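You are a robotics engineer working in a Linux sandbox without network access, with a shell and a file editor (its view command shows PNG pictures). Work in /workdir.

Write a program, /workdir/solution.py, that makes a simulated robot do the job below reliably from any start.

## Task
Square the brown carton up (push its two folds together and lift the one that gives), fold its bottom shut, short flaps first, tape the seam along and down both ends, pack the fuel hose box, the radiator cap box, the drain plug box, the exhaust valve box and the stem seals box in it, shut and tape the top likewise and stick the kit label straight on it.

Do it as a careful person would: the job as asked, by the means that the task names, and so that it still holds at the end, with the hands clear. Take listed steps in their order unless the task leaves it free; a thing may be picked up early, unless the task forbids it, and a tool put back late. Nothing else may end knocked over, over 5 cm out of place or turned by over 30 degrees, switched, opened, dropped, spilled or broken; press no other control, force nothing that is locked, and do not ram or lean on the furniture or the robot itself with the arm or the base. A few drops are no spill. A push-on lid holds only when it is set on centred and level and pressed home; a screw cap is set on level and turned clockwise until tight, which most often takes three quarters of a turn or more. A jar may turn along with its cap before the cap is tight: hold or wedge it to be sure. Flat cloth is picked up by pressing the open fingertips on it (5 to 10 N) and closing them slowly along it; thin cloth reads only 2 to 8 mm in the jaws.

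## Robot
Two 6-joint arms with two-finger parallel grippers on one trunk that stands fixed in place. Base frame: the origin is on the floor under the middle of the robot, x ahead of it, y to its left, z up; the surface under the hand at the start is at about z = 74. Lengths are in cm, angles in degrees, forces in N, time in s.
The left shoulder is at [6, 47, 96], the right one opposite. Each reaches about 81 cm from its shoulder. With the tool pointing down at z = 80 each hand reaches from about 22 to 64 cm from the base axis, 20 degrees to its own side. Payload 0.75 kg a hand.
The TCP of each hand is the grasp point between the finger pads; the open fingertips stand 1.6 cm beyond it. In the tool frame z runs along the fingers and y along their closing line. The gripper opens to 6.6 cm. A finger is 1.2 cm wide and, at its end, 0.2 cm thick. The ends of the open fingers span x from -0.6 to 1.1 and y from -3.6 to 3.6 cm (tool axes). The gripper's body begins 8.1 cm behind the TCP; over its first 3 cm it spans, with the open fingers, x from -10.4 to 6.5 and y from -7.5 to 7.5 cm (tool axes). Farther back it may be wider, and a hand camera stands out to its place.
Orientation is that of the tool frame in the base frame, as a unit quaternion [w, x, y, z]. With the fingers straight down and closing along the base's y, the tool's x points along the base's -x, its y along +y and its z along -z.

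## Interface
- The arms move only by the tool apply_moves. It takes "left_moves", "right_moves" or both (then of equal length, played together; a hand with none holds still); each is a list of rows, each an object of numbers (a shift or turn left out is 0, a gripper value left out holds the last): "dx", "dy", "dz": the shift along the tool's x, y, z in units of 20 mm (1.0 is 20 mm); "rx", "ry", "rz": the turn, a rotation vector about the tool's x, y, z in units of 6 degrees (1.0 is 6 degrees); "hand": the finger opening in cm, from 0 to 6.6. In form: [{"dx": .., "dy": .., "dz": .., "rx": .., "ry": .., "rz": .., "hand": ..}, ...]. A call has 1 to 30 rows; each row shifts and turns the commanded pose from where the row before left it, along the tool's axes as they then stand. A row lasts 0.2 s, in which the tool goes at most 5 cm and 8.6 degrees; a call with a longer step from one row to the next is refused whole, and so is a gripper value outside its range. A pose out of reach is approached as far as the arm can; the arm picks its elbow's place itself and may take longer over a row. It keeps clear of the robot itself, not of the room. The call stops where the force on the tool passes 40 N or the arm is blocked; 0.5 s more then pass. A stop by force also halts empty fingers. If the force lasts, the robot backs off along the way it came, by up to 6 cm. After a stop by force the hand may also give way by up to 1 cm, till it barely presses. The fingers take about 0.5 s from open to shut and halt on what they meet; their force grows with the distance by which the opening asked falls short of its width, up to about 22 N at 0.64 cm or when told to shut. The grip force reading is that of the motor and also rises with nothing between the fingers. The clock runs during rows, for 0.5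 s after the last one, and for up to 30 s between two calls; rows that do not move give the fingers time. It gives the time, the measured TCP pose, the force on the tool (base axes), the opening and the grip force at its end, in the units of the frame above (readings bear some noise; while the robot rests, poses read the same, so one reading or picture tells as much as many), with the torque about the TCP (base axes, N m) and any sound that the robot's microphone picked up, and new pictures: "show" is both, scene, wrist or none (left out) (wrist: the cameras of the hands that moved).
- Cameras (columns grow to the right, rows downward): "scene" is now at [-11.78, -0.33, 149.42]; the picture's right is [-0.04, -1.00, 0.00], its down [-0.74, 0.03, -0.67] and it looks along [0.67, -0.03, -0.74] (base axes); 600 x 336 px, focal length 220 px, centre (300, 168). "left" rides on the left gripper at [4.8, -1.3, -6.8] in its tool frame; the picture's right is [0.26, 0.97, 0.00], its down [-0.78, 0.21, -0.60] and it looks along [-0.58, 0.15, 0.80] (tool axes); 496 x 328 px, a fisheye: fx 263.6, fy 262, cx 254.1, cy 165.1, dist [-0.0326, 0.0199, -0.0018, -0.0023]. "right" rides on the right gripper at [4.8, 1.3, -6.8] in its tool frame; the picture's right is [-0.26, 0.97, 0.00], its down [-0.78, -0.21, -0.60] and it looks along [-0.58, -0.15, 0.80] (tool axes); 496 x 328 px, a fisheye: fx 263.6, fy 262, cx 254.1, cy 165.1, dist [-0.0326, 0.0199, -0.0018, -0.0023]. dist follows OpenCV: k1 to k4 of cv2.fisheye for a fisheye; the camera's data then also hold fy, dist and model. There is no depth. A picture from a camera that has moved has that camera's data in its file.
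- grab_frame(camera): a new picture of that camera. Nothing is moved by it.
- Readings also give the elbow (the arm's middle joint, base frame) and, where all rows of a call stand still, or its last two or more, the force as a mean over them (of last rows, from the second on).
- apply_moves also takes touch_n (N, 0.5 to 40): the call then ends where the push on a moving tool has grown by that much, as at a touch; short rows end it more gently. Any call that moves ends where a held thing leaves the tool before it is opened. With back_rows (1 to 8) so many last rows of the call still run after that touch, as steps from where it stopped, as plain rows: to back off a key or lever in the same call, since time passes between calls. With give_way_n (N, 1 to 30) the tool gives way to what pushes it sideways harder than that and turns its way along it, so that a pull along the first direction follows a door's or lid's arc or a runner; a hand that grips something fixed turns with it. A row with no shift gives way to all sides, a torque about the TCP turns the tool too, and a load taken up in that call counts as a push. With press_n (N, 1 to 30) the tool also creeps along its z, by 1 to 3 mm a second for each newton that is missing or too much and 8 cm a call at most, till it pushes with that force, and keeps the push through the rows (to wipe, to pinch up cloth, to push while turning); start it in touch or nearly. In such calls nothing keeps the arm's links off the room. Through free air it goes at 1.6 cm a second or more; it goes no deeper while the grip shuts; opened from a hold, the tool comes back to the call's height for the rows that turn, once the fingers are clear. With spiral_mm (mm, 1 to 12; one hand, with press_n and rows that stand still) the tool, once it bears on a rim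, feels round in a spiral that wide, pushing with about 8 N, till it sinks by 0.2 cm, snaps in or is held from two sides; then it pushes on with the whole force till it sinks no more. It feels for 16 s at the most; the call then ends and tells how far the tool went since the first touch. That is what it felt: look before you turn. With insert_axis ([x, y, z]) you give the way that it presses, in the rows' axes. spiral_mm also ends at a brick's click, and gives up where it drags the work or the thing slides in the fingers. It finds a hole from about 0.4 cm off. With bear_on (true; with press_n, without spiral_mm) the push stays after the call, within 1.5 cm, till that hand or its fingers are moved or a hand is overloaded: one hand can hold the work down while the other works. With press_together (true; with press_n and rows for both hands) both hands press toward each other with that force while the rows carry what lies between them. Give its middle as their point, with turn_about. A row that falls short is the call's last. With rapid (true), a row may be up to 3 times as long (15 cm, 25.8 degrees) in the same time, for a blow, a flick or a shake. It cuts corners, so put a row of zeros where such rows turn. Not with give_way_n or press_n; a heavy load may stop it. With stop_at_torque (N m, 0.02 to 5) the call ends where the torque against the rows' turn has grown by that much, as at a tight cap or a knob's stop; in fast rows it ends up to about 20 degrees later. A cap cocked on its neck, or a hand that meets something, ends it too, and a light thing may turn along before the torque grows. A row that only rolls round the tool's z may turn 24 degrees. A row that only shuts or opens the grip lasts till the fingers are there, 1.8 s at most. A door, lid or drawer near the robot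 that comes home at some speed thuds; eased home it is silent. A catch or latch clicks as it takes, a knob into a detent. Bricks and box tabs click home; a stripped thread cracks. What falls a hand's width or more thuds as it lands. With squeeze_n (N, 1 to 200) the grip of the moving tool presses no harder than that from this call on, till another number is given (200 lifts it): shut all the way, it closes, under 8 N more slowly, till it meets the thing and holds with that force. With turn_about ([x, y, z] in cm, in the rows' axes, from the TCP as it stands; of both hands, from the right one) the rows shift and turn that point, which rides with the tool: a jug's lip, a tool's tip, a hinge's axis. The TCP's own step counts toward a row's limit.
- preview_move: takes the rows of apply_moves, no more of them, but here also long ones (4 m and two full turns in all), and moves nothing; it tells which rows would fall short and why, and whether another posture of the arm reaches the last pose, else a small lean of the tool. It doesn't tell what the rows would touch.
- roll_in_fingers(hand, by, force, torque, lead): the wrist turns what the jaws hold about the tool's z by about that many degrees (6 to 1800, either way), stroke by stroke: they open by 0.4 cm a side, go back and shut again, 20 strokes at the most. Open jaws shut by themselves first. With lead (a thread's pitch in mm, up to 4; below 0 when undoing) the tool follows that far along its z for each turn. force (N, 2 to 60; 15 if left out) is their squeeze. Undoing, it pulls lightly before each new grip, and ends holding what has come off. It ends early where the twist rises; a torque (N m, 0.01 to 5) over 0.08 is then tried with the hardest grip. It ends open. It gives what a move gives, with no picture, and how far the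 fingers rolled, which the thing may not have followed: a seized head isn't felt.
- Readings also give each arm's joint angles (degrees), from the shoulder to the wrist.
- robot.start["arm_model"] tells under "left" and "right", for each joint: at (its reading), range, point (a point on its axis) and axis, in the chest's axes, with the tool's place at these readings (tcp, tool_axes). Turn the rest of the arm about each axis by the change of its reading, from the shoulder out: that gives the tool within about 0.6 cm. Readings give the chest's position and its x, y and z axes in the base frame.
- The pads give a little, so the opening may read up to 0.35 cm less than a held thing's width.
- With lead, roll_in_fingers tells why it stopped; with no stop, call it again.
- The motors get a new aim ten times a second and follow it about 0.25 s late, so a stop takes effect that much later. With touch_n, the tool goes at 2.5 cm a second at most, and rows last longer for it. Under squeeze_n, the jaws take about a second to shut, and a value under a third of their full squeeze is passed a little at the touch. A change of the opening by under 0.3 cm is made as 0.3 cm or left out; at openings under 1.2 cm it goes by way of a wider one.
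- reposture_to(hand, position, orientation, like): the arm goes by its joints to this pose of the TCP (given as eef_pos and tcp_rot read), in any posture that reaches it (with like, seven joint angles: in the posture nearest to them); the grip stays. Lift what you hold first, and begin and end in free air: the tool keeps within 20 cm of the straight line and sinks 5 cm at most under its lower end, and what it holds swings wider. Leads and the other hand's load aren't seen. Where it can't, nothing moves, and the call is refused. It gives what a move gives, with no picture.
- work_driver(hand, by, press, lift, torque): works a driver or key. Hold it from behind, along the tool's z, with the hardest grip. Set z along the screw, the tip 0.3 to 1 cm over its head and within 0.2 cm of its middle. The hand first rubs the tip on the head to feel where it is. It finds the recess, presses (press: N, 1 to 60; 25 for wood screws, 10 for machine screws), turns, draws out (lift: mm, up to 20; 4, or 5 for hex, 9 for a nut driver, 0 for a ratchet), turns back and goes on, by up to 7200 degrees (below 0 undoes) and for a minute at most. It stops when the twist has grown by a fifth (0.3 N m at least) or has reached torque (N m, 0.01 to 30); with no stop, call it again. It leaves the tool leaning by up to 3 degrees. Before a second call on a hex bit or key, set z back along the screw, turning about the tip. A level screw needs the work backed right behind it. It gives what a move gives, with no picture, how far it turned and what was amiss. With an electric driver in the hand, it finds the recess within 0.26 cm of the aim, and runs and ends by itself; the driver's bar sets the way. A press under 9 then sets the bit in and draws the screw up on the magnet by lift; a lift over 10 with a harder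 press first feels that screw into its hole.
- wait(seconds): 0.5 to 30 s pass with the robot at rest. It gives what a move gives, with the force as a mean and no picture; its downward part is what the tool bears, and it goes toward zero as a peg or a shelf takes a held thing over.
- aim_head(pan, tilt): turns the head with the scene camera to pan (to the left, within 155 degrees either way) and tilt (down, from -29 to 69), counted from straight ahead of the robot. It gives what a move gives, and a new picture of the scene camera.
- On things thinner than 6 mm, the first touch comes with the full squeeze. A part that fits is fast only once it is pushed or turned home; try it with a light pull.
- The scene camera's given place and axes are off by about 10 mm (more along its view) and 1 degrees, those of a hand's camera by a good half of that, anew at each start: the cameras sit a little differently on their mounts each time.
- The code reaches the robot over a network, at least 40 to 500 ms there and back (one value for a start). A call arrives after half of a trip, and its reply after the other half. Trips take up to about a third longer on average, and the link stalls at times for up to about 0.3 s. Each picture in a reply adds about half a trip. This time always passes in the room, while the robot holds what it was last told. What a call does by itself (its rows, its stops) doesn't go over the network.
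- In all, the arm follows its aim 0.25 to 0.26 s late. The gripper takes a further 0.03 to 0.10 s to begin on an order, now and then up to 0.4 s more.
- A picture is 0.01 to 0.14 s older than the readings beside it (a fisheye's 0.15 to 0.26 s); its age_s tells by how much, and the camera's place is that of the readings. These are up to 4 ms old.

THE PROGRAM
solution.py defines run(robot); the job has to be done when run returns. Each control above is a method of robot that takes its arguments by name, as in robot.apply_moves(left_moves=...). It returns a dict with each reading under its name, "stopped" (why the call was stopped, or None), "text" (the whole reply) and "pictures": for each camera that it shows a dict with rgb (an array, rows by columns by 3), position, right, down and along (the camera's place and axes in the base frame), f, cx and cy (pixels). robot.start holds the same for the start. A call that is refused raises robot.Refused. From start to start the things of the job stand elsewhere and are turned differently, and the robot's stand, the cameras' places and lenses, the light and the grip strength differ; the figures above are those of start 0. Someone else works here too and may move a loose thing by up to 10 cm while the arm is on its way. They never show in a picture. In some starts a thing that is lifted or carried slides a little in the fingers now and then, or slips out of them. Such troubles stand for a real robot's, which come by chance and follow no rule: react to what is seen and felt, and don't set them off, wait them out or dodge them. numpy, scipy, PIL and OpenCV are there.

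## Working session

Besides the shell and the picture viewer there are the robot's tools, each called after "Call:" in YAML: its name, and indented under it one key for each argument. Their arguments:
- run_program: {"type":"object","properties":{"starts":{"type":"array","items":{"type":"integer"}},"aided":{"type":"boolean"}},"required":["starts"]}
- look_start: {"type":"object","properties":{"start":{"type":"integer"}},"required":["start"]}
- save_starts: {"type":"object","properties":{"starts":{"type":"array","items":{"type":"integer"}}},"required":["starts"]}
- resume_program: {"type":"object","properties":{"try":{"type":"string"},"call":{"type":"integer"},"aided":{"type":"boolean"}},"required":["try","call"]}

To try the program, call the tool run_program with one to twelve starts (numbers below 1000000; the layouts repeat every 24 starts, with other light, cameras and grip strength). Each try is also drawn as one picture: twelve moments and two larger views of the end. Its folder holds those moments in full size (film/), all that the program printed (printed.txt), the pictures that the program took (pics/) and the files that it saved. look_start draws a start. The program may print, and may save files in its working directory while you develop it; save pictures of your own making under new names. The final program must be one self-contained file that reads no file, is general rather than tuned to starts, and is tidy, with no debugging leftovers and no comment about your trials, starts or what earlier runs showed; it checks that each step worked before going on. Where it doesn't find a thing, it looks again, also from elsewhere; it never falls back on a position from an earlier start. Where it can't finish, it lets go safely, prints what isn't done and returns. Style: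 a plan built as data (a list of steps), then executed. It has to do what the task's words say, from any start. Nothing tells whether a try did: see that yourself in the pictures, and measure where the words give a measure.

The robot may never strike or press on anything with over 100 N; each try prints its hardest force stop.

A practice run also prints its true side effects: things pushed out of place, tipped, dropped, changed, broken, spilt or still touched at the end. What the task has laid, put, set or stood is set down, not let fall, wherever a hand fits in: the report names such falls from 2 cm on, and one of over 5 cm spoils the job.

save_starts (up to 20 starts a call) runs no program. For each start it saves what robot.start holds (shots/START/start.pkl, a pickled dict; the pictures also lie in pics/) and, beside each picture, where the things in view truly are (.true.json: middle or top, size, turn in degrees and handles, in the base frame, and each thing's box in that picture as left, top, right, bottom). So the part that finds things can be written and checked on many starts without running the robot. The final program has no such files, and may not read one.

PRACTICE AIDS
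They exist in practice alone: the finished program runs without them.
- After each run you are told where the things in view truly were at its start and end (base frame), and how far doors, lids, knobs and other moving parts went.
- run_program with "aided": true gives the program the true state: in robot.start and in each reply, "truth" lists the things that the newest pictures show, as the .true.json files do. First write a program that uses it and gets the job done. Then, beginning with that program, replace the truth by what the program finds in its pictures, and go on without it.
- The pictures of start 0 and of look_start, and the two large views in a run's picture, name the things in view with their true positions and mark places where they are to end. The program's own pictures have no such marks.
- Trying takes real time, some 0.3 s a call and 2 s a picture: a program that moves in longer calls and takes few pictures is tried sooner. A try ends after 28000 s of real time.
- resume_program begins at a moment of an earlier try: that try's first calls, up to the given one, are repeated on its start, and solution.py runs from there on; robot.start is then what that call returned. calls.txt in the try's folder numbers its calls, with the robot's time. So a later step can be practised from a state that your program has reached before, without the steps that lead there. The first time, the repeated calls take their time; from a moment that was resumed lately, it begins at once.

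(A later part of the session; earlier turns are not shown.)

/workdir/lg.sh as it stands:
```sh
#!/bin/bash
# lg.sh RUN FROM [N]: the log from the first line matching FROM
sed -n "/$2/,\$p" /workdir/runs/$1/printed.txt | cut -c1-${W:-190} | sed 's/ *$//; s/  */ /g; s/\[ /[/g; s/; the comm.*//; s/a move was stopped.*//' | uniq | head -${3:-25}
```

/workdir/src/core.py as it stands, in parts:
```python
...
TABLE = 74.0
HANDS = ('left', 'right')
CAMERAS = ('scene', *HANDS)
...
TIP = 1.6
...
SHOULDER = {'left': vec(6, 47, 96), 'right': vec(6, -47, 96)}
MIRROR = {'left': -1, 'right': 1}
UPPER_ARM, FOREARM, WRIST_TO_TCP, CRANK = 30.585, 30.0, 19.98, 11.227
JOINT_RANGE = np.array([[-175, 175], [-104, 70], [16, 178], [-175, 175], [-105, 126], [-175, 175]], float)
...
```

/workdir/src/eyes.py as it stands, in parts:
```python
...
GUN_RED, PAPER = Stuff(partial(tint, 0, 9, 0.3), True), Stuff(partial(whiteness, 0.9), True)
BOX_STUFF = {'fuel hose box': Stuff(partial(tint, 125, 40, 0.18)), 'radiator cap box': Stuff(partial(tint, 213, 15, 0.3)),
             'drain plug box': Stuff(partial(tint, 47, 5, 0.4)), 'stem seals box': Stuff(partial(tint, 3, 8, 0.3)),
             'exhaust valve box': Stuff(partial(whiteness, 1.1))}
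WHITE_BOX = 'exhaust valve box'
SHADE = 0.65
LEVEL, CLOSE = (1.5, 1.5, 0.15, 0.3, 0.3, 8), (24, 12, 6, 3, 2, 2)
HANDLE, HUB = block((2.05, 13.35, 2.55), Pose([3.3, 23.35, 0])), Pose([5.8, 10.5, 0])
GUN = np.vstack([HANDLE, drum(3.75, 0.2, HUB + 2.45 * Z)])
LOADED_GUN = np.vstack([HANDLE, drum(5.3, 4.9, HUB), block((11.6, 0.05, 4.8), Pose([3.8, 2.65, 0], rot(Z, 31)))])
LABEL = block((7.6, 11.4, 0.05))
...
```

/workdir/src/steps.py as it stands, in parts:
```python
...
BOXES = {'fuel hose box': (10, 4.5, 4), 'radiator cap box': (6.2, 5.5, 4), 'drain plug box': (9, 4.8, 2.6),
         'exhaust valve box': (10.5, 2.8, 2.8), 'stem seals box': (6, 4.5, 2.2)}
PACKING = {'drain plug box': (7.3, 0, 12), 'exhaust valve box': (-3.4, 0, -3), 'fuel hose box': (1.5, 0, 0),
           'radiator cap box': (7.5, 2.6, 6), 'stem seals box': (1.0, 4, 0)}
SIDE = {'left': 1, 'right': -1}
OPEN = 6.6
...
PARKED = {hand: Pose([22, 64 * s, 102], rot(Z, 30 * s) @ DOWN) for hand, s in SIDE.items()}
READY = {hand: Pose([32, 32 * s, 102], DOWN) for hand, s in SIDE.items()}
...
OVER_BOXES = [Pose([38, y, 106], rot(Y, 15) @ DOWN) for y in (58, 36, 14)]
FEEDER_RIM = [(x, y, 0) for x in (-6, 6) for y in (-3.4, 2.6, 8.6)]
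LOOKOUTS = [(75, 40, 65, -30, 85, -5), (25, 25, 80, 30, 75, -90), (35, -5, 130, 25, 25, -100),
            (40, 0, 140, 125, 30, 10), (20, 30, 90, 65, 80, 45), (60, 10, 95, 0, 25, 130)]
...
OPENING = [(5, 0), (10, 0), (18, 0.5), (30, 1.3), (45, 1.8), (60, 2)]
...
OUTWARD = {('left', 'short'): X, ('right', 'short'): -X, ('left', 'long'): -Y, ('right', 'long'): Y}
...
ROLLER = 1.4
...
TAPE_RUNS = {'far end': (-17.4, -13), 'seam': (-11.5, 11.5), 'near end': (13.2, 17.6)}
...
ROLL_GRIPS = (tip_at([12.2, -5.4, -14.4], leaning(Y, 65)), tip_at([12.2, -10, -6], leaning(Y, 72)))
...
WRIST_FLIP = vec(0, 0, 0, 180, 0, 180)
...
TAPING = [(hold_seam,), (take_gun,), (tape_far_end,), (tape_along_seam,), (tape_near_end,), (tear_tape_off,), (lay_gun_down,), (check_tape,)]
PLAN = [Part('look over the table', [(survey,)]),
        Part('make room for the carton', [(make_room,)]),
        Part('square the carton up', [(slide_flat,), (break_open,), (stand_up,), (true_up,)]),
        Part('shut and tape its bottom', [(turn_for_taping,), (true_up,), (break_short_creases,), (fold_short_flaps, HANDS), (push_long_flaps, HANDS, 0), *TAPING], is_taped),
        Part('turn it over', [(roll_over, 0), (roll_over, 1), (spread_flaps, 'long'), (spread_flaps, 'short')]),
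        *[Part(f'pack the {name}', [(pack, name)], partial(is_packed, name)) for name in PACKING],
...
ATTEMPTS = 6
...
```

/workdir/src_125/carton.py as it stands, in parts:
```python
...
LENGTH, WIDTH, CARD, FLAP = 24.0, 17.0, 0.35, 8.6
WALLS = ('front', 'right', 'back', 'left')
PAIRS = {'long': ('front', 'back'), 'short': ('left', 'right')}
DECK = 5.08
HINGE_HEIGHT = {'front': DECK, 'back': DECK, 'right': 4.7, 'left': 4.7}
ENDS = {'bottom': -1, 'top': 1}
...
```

View /workdir/runs/131_start2056/film.png

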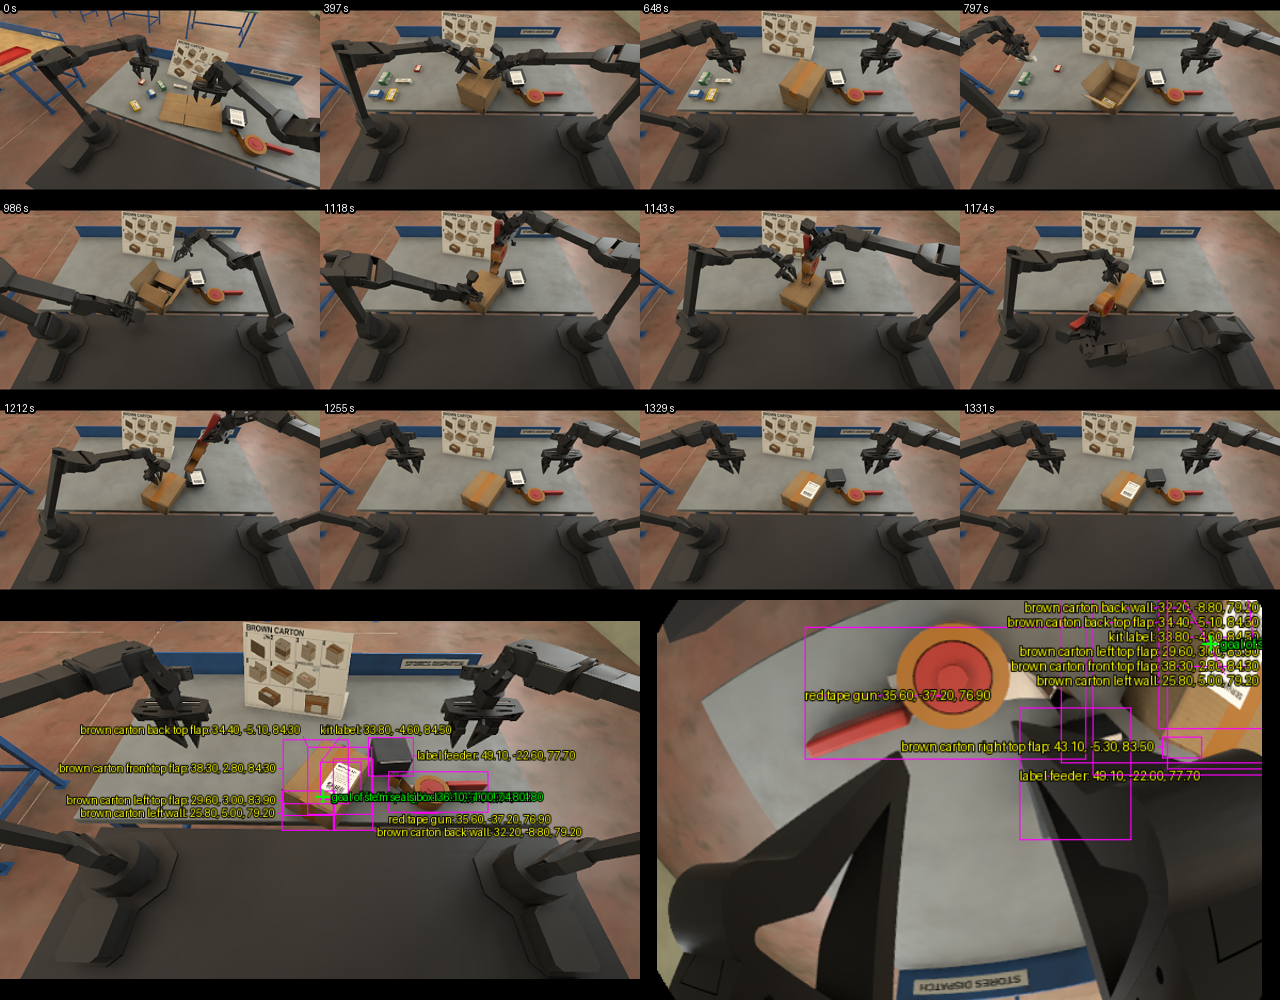

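```bash
cd /workdir && cp -r src src_131 && for m in black ruff yapf autopep8 pyflakes pycodestyle flake8 pylint; do python3 -c "import $m" 2>/dev/null && echo have $m; done; for f in core carton vision eyes steps; do echo $f $(awk 'length>120' src/$f.py | wc -l) $(awk 'length>130' src/$f.py | wc -l) $(awk 'length>140' src/$f.py | wc -l); done; cat t.py | head -30; ./lg.sh 131_start2027 "call 558" 14
```

```text
core 8 5 1
carton 2 1 0
vision 5 2 0
eyes 14 5 2
steps 41 20 12
import sys,glob,pickle
ns={'__name__':'sol'}; exec(compile(open('/workdir/solution.py').read(),'solution.py','exec'),ns); globals().update({k:v for k,v in ns.items() if k[0]!='_'})
 !! stop at call 558 row 11 (right hand): the held thing left the tool
TROUBLE lay_gun_down:1555 the held thing slipped out
 T: p [36. -7.5 79.2] yaw 150 tilt 0 sq 88 B[b90] T[f90 r96 b90 l90]
@575 t1111 withdrawn
@584 t1128 11 take_label
 T: p [36. -7.5 79.2] yaw 150 tilt 0 sq 88 B[r90] T[f90 r96 b90]
label off [0.3 -0.2 0.2] -2 0.74
@596 t1159 11 lay_label
 T: p [36. -7.6 79.2] yaw 150 tilt 0 sq 88 B[b90] T[f90 r96 b90 l90]
label off [0.3 -0.7 0.2] -2 0.95
 T: p [36. -7.5 79.2] yaw 150 tilt 0 sq 88 B[] T[f90 r96 b90 l90]
label off [0.4 -0.7 0.2] -2 0.94
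@610 t1175 12 press_label
DONE
```

```bash
cd /workdir && cat > tidy.py <<'EOF'
import ast,re
chunks={}
for f in 'core carton vision eyes steps'.split():
    s=open(f'src_131/{f}.py').read(); L=s.split('\n')
    for n in ast.parse(s).body:
        if isinstance(n,(ast.Import,ast.ImportFrom)): continue
        name=getattr(n,'name',None) or re.match(r'\w+',L[n.lineno-1])[0]
        assert name not in chunks,name
        chunks[name]=(hasattr(n,'name'),'\n'.join(L[n.lineno-1:n.end_lineno]))
ORDER=[(None,'X TABLE HANDS SIDE CAMERAS Trouble Slip require both through'),
('geometry','vec unit sin cos heading wrap rot turn_vector turn_matrix frame Pose near level outside'),
('the arms','DOWN TIP OPEN SHOULDER MIRROR UPPER_ARM JOINT_RANGE PARKED READY tip_at leaning joints_for pose_for within_reach swing joint_room sag_and_friction lifting_steps in_step Rig'),
('the shapes of the things','block drum placed BOXES WHITE_BOX HANDLE GUN LOADED_GUN ROLLER LABEL FEEDER_RIM LENGTH WALLS PAIRS DECK HINGE_HEIGHT ENDS OUTWARD Carton lying footing deck on_flap'),
('fitting shapes to pictures','ramp tint whiteness darkness Stuff View depths Outline fit nudge slid find best grid locate'),
('seeing the things','CARDBOARD GUN_RED BOX_STUFF SHADE LEVEL box_shape like_box Eyes'),
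('looking over the table','GAZES OVER_BOXES LOOKOUTS Job survey choose_site choose_bench'),
('handling the boxes','FINGERS rim stretch elbow_room box_grip park_left_hand look_for_boxes hover draw_near take_box set_box_down free_spot make_room'),
('squaring the carton up','AJAR OPENING on_flat slide_flat pushing_fold astride_fold at_folds break_open back_hinge on_back_flap holds_card stand_up flap_grips take_short_flaps let_go true_up at_long_walls turn_for_taping'),
('folding the flaps','folding_short breaking_short break_short_creases stay_folded fold_short_flaps folding_long push_long_flaps holding_short fold_long_top_flaps astride_seam hold_seam'),
('taping','ROLLER_AT_WALL TAPE_RUNS gun_grip rolling beside_carton holds_gun take_gun sight_gun sight_roller carry_gun brace hold_beside_seam stroke tape_far_end tape_along_seam tape_near_end tear_tape_off lay_gun_down is_taped check_tape'),
('turning over and packing','REST_HEIGHTS ROLL_GRIPS PACKING quarters roll_over spreading spread_flaps pack is_packed'),
('the label','LABEL_SPOT WRIST_FLIP label_grip take_label lay_label see_laid_label press_label'),
('after a trouble','back_off withdraw give_up'),
('the plan','Part TAPING PLAN ATTEMPTS carry_out run')]
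out='''"""Erects a flat carton, tapes its bottom, packs five boxes in it, tapes its top and labels it.

The things are found by fitting shapes made of blocks to the edges in the pictures. PLAN, at the end of the file,
lists the steps part by part. A step that finds that it did not work raises Trouble; the hands then withdraw and the
part is begun again, leaving out what is seen to be done. Lengths are in cm and angles in degrees.
"""
import re
from collections import namedtuple
from contextlib import suppress
from functools import partial
from itertools import product

import cv2
import numpy as np
from scipy import ndimage
from scipy.spatial import ConvexHull
from scipy.spatial.transform import Rotation
'''
for title,names in ORDER:
    if title: out+='\n\n# '+'-'*64+' '+title+'\n'
    prev=None
    for n in names.split():
        isdef,text=chunks.pop(n)
        out+=('\n' if prev is None else '\n\n' if isdef or prev else '')+text+'\n'; prev=isdef
print(list(chunks)); open('final.py','w').write(out)
EOF
python3 tidy.py; wc final.py; awk 'length>120 {print NR": "$0}' final.py; grep -n "self.match\|LEANS\|{q}\|\.force(" final.py | cut -c1-60
```

```text
[]
 1880 11253 89312 final.py
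245:         needs = [max(np.divide(a.gap(b), (shift, turn))) for a, b in ends.values()] + [lifting_steps(hand, *ends[hand]) for hand in loaded]
320:         paths = {hand: [self.aim[hand]] + [within_reach(hand, pose) for pose in np.atleast_1d(path)] for hand, path in paths.items()}
323:         commands = in_step({hand: [self.sent[hand]] + lead + lead[-1:] * rest for hand, lead in leads.items()}, 4.8, 8.3,
332:             self.reply = self.robot.apply_moves(**{hand + '_moves': rows[hand][first:first + 30] for hand in rows}, **options)
337:                 return require(all(self.aim[hand].gap(path[-1])[0] < 2.5 for hand, path in paths.items()), 'a pose is out of reach')
341:                 done = np.argmin(sum(np.array([sum(pose.gap(commands[hand][row - 1])) for pose in leads[hand]]) for hand in paths))
349:                 return self.move({hand: track[done:] for hand, track in tracks.items()}, speed=speed, spin=spin, grip=grip, rest=rest, **options)
374:             held = np.mean([self.lag(hand) @ (pose.p - poses(depth + 1)[hand].p) for hand, pose in poses(depth).items()])
405:     return np.vstack([block((2 * radius, radius * 0.39, height), pose @ Pose(R=rot(Z, turn))) for turn in np.arange(0, 180, 22.5)])
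449:         return middle + Z * ENDS[end] * HINGE_HEIGHT[name], along, Z * ENDS[end] * cos(angle) - out * sin(angle), length - 0.45
495:         return Carton(pose @ Pose(R=rot(Z, 180)), self.square, {(opposite[wall], end): angle for (wall, end), angle in self.flaps.items()})
500:     return Carton(ground @ Pose([0, WIDTH / 2 * (1 - cos(square)), WIDTH / 2 * sin(square) + CARD], frame(X, x=Y)), square)
590:                 rows += [(n, axis + 1, 1, *([(2 * i + 1) / count - 1, a, b] * 2)[3 - axis:6 - axis]) for i in range(count)]
621:         clear = np.where(self.inner[:, None], 0.6 * like[:, :-8] * like[:, 8:], np.clip(like[:, :-8] - like[:, 8:], 0, 1))
648:         outlines = {n: outline for n, view in enumerate(views) for outline in [Outline(view, shape(values))] if len(outline.pixels)}
694:         scores = sum(view.at(spots[:, None] + points - gap * out, like) - view.at(spots[:, None] + points + gap * out, like)
704: BOX_STUFF = {'fuel hose box': Stuff(partial(tint, 125, 40, 0.18)), 'radiator cap box': Stuff(partial(tint, 213, 15, 0.3)),
720:     return 0.4 * np.minimum(BOX_STUFF[name].like(rgb), 1) + 0.6 * ramp(np.abs(rgb - 1).max(-1), 0.1, 0.25) * (1 - foreign)
757:             return [(pose if q is None else pose_for(name, q + zero[name]) @ pose_for(name, q).inv() @ pose) @ mount[name]
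760:         values, match = fit([view for _, _, view in shots], lambda values: placed(parts(values)[0], flat), spread, CARDBOARD,
777:             surprises = [[5 * (rank > 0) + max(0, abs(angle - guess.flaps[flap]) - 12) for flap, angle in carton.flaps.items()]
782:             spread = [2, 2, 5, 0.1 if carton.square < 10 else 4 if carton.square > 80 else 10] + 4 * [8 if carton.stands else 1]
790:                 there, _ = locate(view, placed(here.inv(), guess.blocks()), CARDBOARD, spots, range(-turn, turn + 1, 10))
791:                 options += [(carton, merit(carton) - 3 * (rank > 0)) for carton in map(refined, (guess, guess.carried(there @ here.inv())))]
806:         return varied(fit([self.view()], lambda values: varied(values).blocks(), (2, 2, 5), CARDBOARD, (6, 4, 3, 2, 1.5, 1, 1))[0])
819:             middles = middles[view.at(middles, colour - np.maximum(0.04, 0.65 * cv2.dilate(colour, np.ones((21, 21))))) > 0]
831:         pose, self.match = best(find(views, box_shape(name), BOX_STUFF[name], guess.turned(Z, turn), LEVEL, CLOSE) for turn in (0, 30, -30, 90))
856:         jaws, self.match = best(find(views, placed(hold.inv(), GUN), GUN_RED, hand @ Pose(R=rot(Y, droop)), (1, 0.3, 1, 2, 8, 2), CLOSE)
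858:         hub, self.match = find(views[1:], placed(HUB.inv(), LOADED_GUN), RED_OR_TAPE, jaws @ hold.inv() @ HUB, (0.8, 0.8, 4, 14, 4, 4), (4, 3, 3, 2, 2, 1.5, 1))
878:         """The share of a stretch of the seam that is under tape; beyond the deck's ends the stretch runs down the walls."""
929:         """Looks for the unpacked boxes, with the head and then with the left hand; returns the names of those not seen."""
1022:     return np.array([(x * length / 2, y * width / 2, 1 - height / 2) for x in np.linspace(-1, 1, 5) for y in (-1, 0, 1)])
1043:             grip = tip_at([shift, 0, max(-0.4, height / 2 - 2.2)], rot(Z, flip + skew) @ rot(X, lean) @ rot(Y, tilt) @ DOWN)
1045:                 room = min([outside(box @ grip @ FINGERS, job.boxes[other], BOXES[other]) for other in job.boxes if other != name] + [1.2])
1046:                 best = min(best, (cost + 8 * (1.2 - room) + abs(joints_for('left', box @ grip)[5]) / 400, grip), key=lambda option: option[0])
1075:     others = [(job.boxes[other], BOXES[other]) for other in job.boxes if other != name] + [(footing(job.carton), (28, 41, 8))]
1082:     finger = tip_at(BOXES[name][2] / 2 * Z - BOXES[name][1] / 6 * unit(way), leaning(unit((box.p - SHOULDER['left']) * (1, 1, 0)), 25))
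1129:             if (edge[:, 1].min() > border and job.eyes.on_table(edge).min() > 1.5 + BOXES[name][2] and stretch(spot) < 56
1130:                     and all(outside(edge, job.boxes[other], BOXES[other]) > apart for other in job.boxes if other != name)
1159:     return {hand: ground @ tip_at([0, 14 * s, height + 1.35 - 0.15 * s], leaning(-s * Y, 18)) for hand, s in SIDE.items()}
1167:         if job.carton.stands or job.carton.square > AJAR and abs(here.p[0] - job.site.p[0]) < 4 and here.p[1] < 18 and here.gap(job.site)[1] < 12:
1180:     return tip_at(-np.interp(angle, (0, 30, 60, 80), (0, 0.15, 1.15, 1.65)) * Z, leaning(Y, np.interp(angle, (60, 95), (tilt, 48))))
1224:         rig.move(through([hands(angle, push - 3.5, nearer) for angle in back] + [hands(back[-1], -3, nearer)]), speed=10)
1246:     carton = job.approach(lambda carton: {'left': swing('left', rig.aim['left'], grip(back_hinge(carton), 0, 38) + vec(-2.4, 0, 8))},
1255:                        for x, z, rise in [(39, 22.5, 30), (40, 24, 60), (42, 21.5, 82), (42, 18.8, 90)]]}, speed=8, spin=25)
1276:         poses = flap_grips(deck(carton), min(-8, np.mean(carton.upper('short'))), carton.pose.R[2, 2] * (90 - carton.square))
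1307:     return {hand: top @ tip_at(OUTWARD[hand, 'long'] * (WIDTH / 2 + CARD - depth) - 2.5 * Z, folding_long(hand, 50).R) for hand in HANDS}
1318:         rig.move({hand: swing(hand, rig.aim[hand], pose + 12 * Z) for hand, pose in at_long_walls(deck(job.carton), -5).items()}, grip=both(OPEN))
1352:     top = deck(job.approach(lambda carton: {hand: deck(carton) @ breaking_short(hand, first, 1.8) + 5 * Z for hand in HANDS}, grip=both(4.5)))
1354:     rig.move({hand: [top @ breaking_short(hand, first, 1.8)] + [top @ breaking_short(hand, angle, 0) for angle in np.linspace(first, 100, 8)]
1374:     rig.move({hand: [top @ folding_short(hand, angle) for angle in np.linspace(first, 105, 8)] for hand in HANDS}, speed=8)
1375:     rig.move({hand: [top @ folding_short(hand, 125), top @ tip_at([SIDE[hand] * (LENGTH / 2 - 0.7), SIDE[hand], -4.2], folding_short(hand, 125).R)]
1379:     rig.move({hand: [top @ folding_short(hand, angle, 2) for angle in (90, 60, 30)] + [top @ folding_short(hand, 0, 5)] for hand in HANDS})
1384:     tilt, roll, radius = (np.interp(angle, (-30, 10, 50), stages) for stages in ((46, 42, 42), (32, 24, 18), (7, 6.6, 6)))
1397:     rig.move({hand: [top @ folding_long(hand, angle) for angle in np.linspace(first, 90, 8)] for hand in hands}, speed=8)
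1426:     rig.move({'left': [top @ folding_long('left', angle, 2) for angle in (90, 65, 40)] + [top @ astride_seam(-2.5, 8)]}, grip={'left': OPEN})
1473:                 return rig.move({'right': swing('right', rig.aim['right'], rolling(deck(job.carton), (-18, 0, 4), -10) @ job.hold)}, spin=25)
1489:     """Where the roller is that presses on the face through a point; that it touches tells its distance from the head."""
1499:     job.rig.move({'right': [rolling(deck(job.carton), (x, 0, z), lean) @ job.hold for x, z, lean in stages]}, speed=7, spin=25)
1527:         return {'right': rolling(top, point - drift + inward * (depth + inward @ (top.inv() @ first.p)), lean) @ job.hold}
1569:         stroke(job, [(x, 0, ROLLER) for x in (-11, -3, 3, 11)], -Z, 8, 1.4, lead=0.8 if job.carton.end == 'bottom' else 0)
1613:         job.bare = {name for name, share in shares.items() if share < (0.8 if name == 'seam' or job.tapings < 2 else 0.5)}
1678:         top = deck(job.approach(lambda carton: {hand: deck(carton) @ spreading(hand, kind, first, 2.5) + 7 * Z for hand in HANDS}, grip=both(OPEN)))
1680:         rig.move({hand: [top @ spreading(hand, kind, first, 2.5)] + [top @ spreading(hand, kind, angle, 0) for angle in np.linspace(first, last, 4)]
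1682:         rig.move({hand: [top @ spreading(hand, kind, -30, 2), top @ spreading(hand, kind, -10, 2) + 7 * Z, READY[hand]] for hand in HANDS})
1715:     if name in job.boxes and (name in job.missing_boxes() or outside([job.boxes[name].p], top, (LENGTH, WIDTH, 30)) < 0):
1716:         rig.move({'left': [READY['left'], *swing('left', READY['left'], top @ Pose([2, 4, 15], rot(Z, -90) @ DOWN))]}, rest=2)
1844: TAPING = [(hold_seam,), (take_gun,), (tape_far_end,), (tape_along_seam,), (tape_near_end,), (tear_tape_off,), (lay_gun_down,), (check_tape,)]
1848:         Part('shut and tape its bottom', [(turn_for_taping,), (true_up,), (break_short_creases,), (fold_short_flaps, HANDS), (push_long_flaps, HANDS, 0), *TAPING], is_taped),
1851:         Part('shut and tape its top', [(turn_for_taping,), (fold_short_flaps, ['right']), (fold_long_top_flaps,), *TAPING], is_taped),
201:            if lean: LEANS.append((hand, lean))
312:                raise Trouble(f'the {hand} hand cannot r
762:        self.match = match
799:        self.match = merit(carton)
800:        return carton if self.match > -40 else None
822:            self.match = cover, match
831:        pose, self.match = best(find(views, box_shape(na
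832:        return pose if self.match > (0.1 if shaded else 
845:        pose, self.match = find([view], GUN, GUN_RED, gu
846:        return pose if self.match > 0.3 else None
849:        pose, self.match = find([self.view('right')], GU
850:        return pose if self.match > 0.3 else None
856:        jaws, self.match = best(find(views, placed(hold.
858:        hub, self.match = find(views[1:], placed(HUB.inv
864:        pose, self.match = find([view], LABEL, PAPER, gu
865:        return pose if self.match > 0.4 else None
868:        pose, self.match = find([self.view('right')], LA
869:        return pose if self.match > 0.2 else None
874:        pose, self.match = find([view], LABEL, PAPER, th
875:        return pose if self.match > 0.25 else None
```

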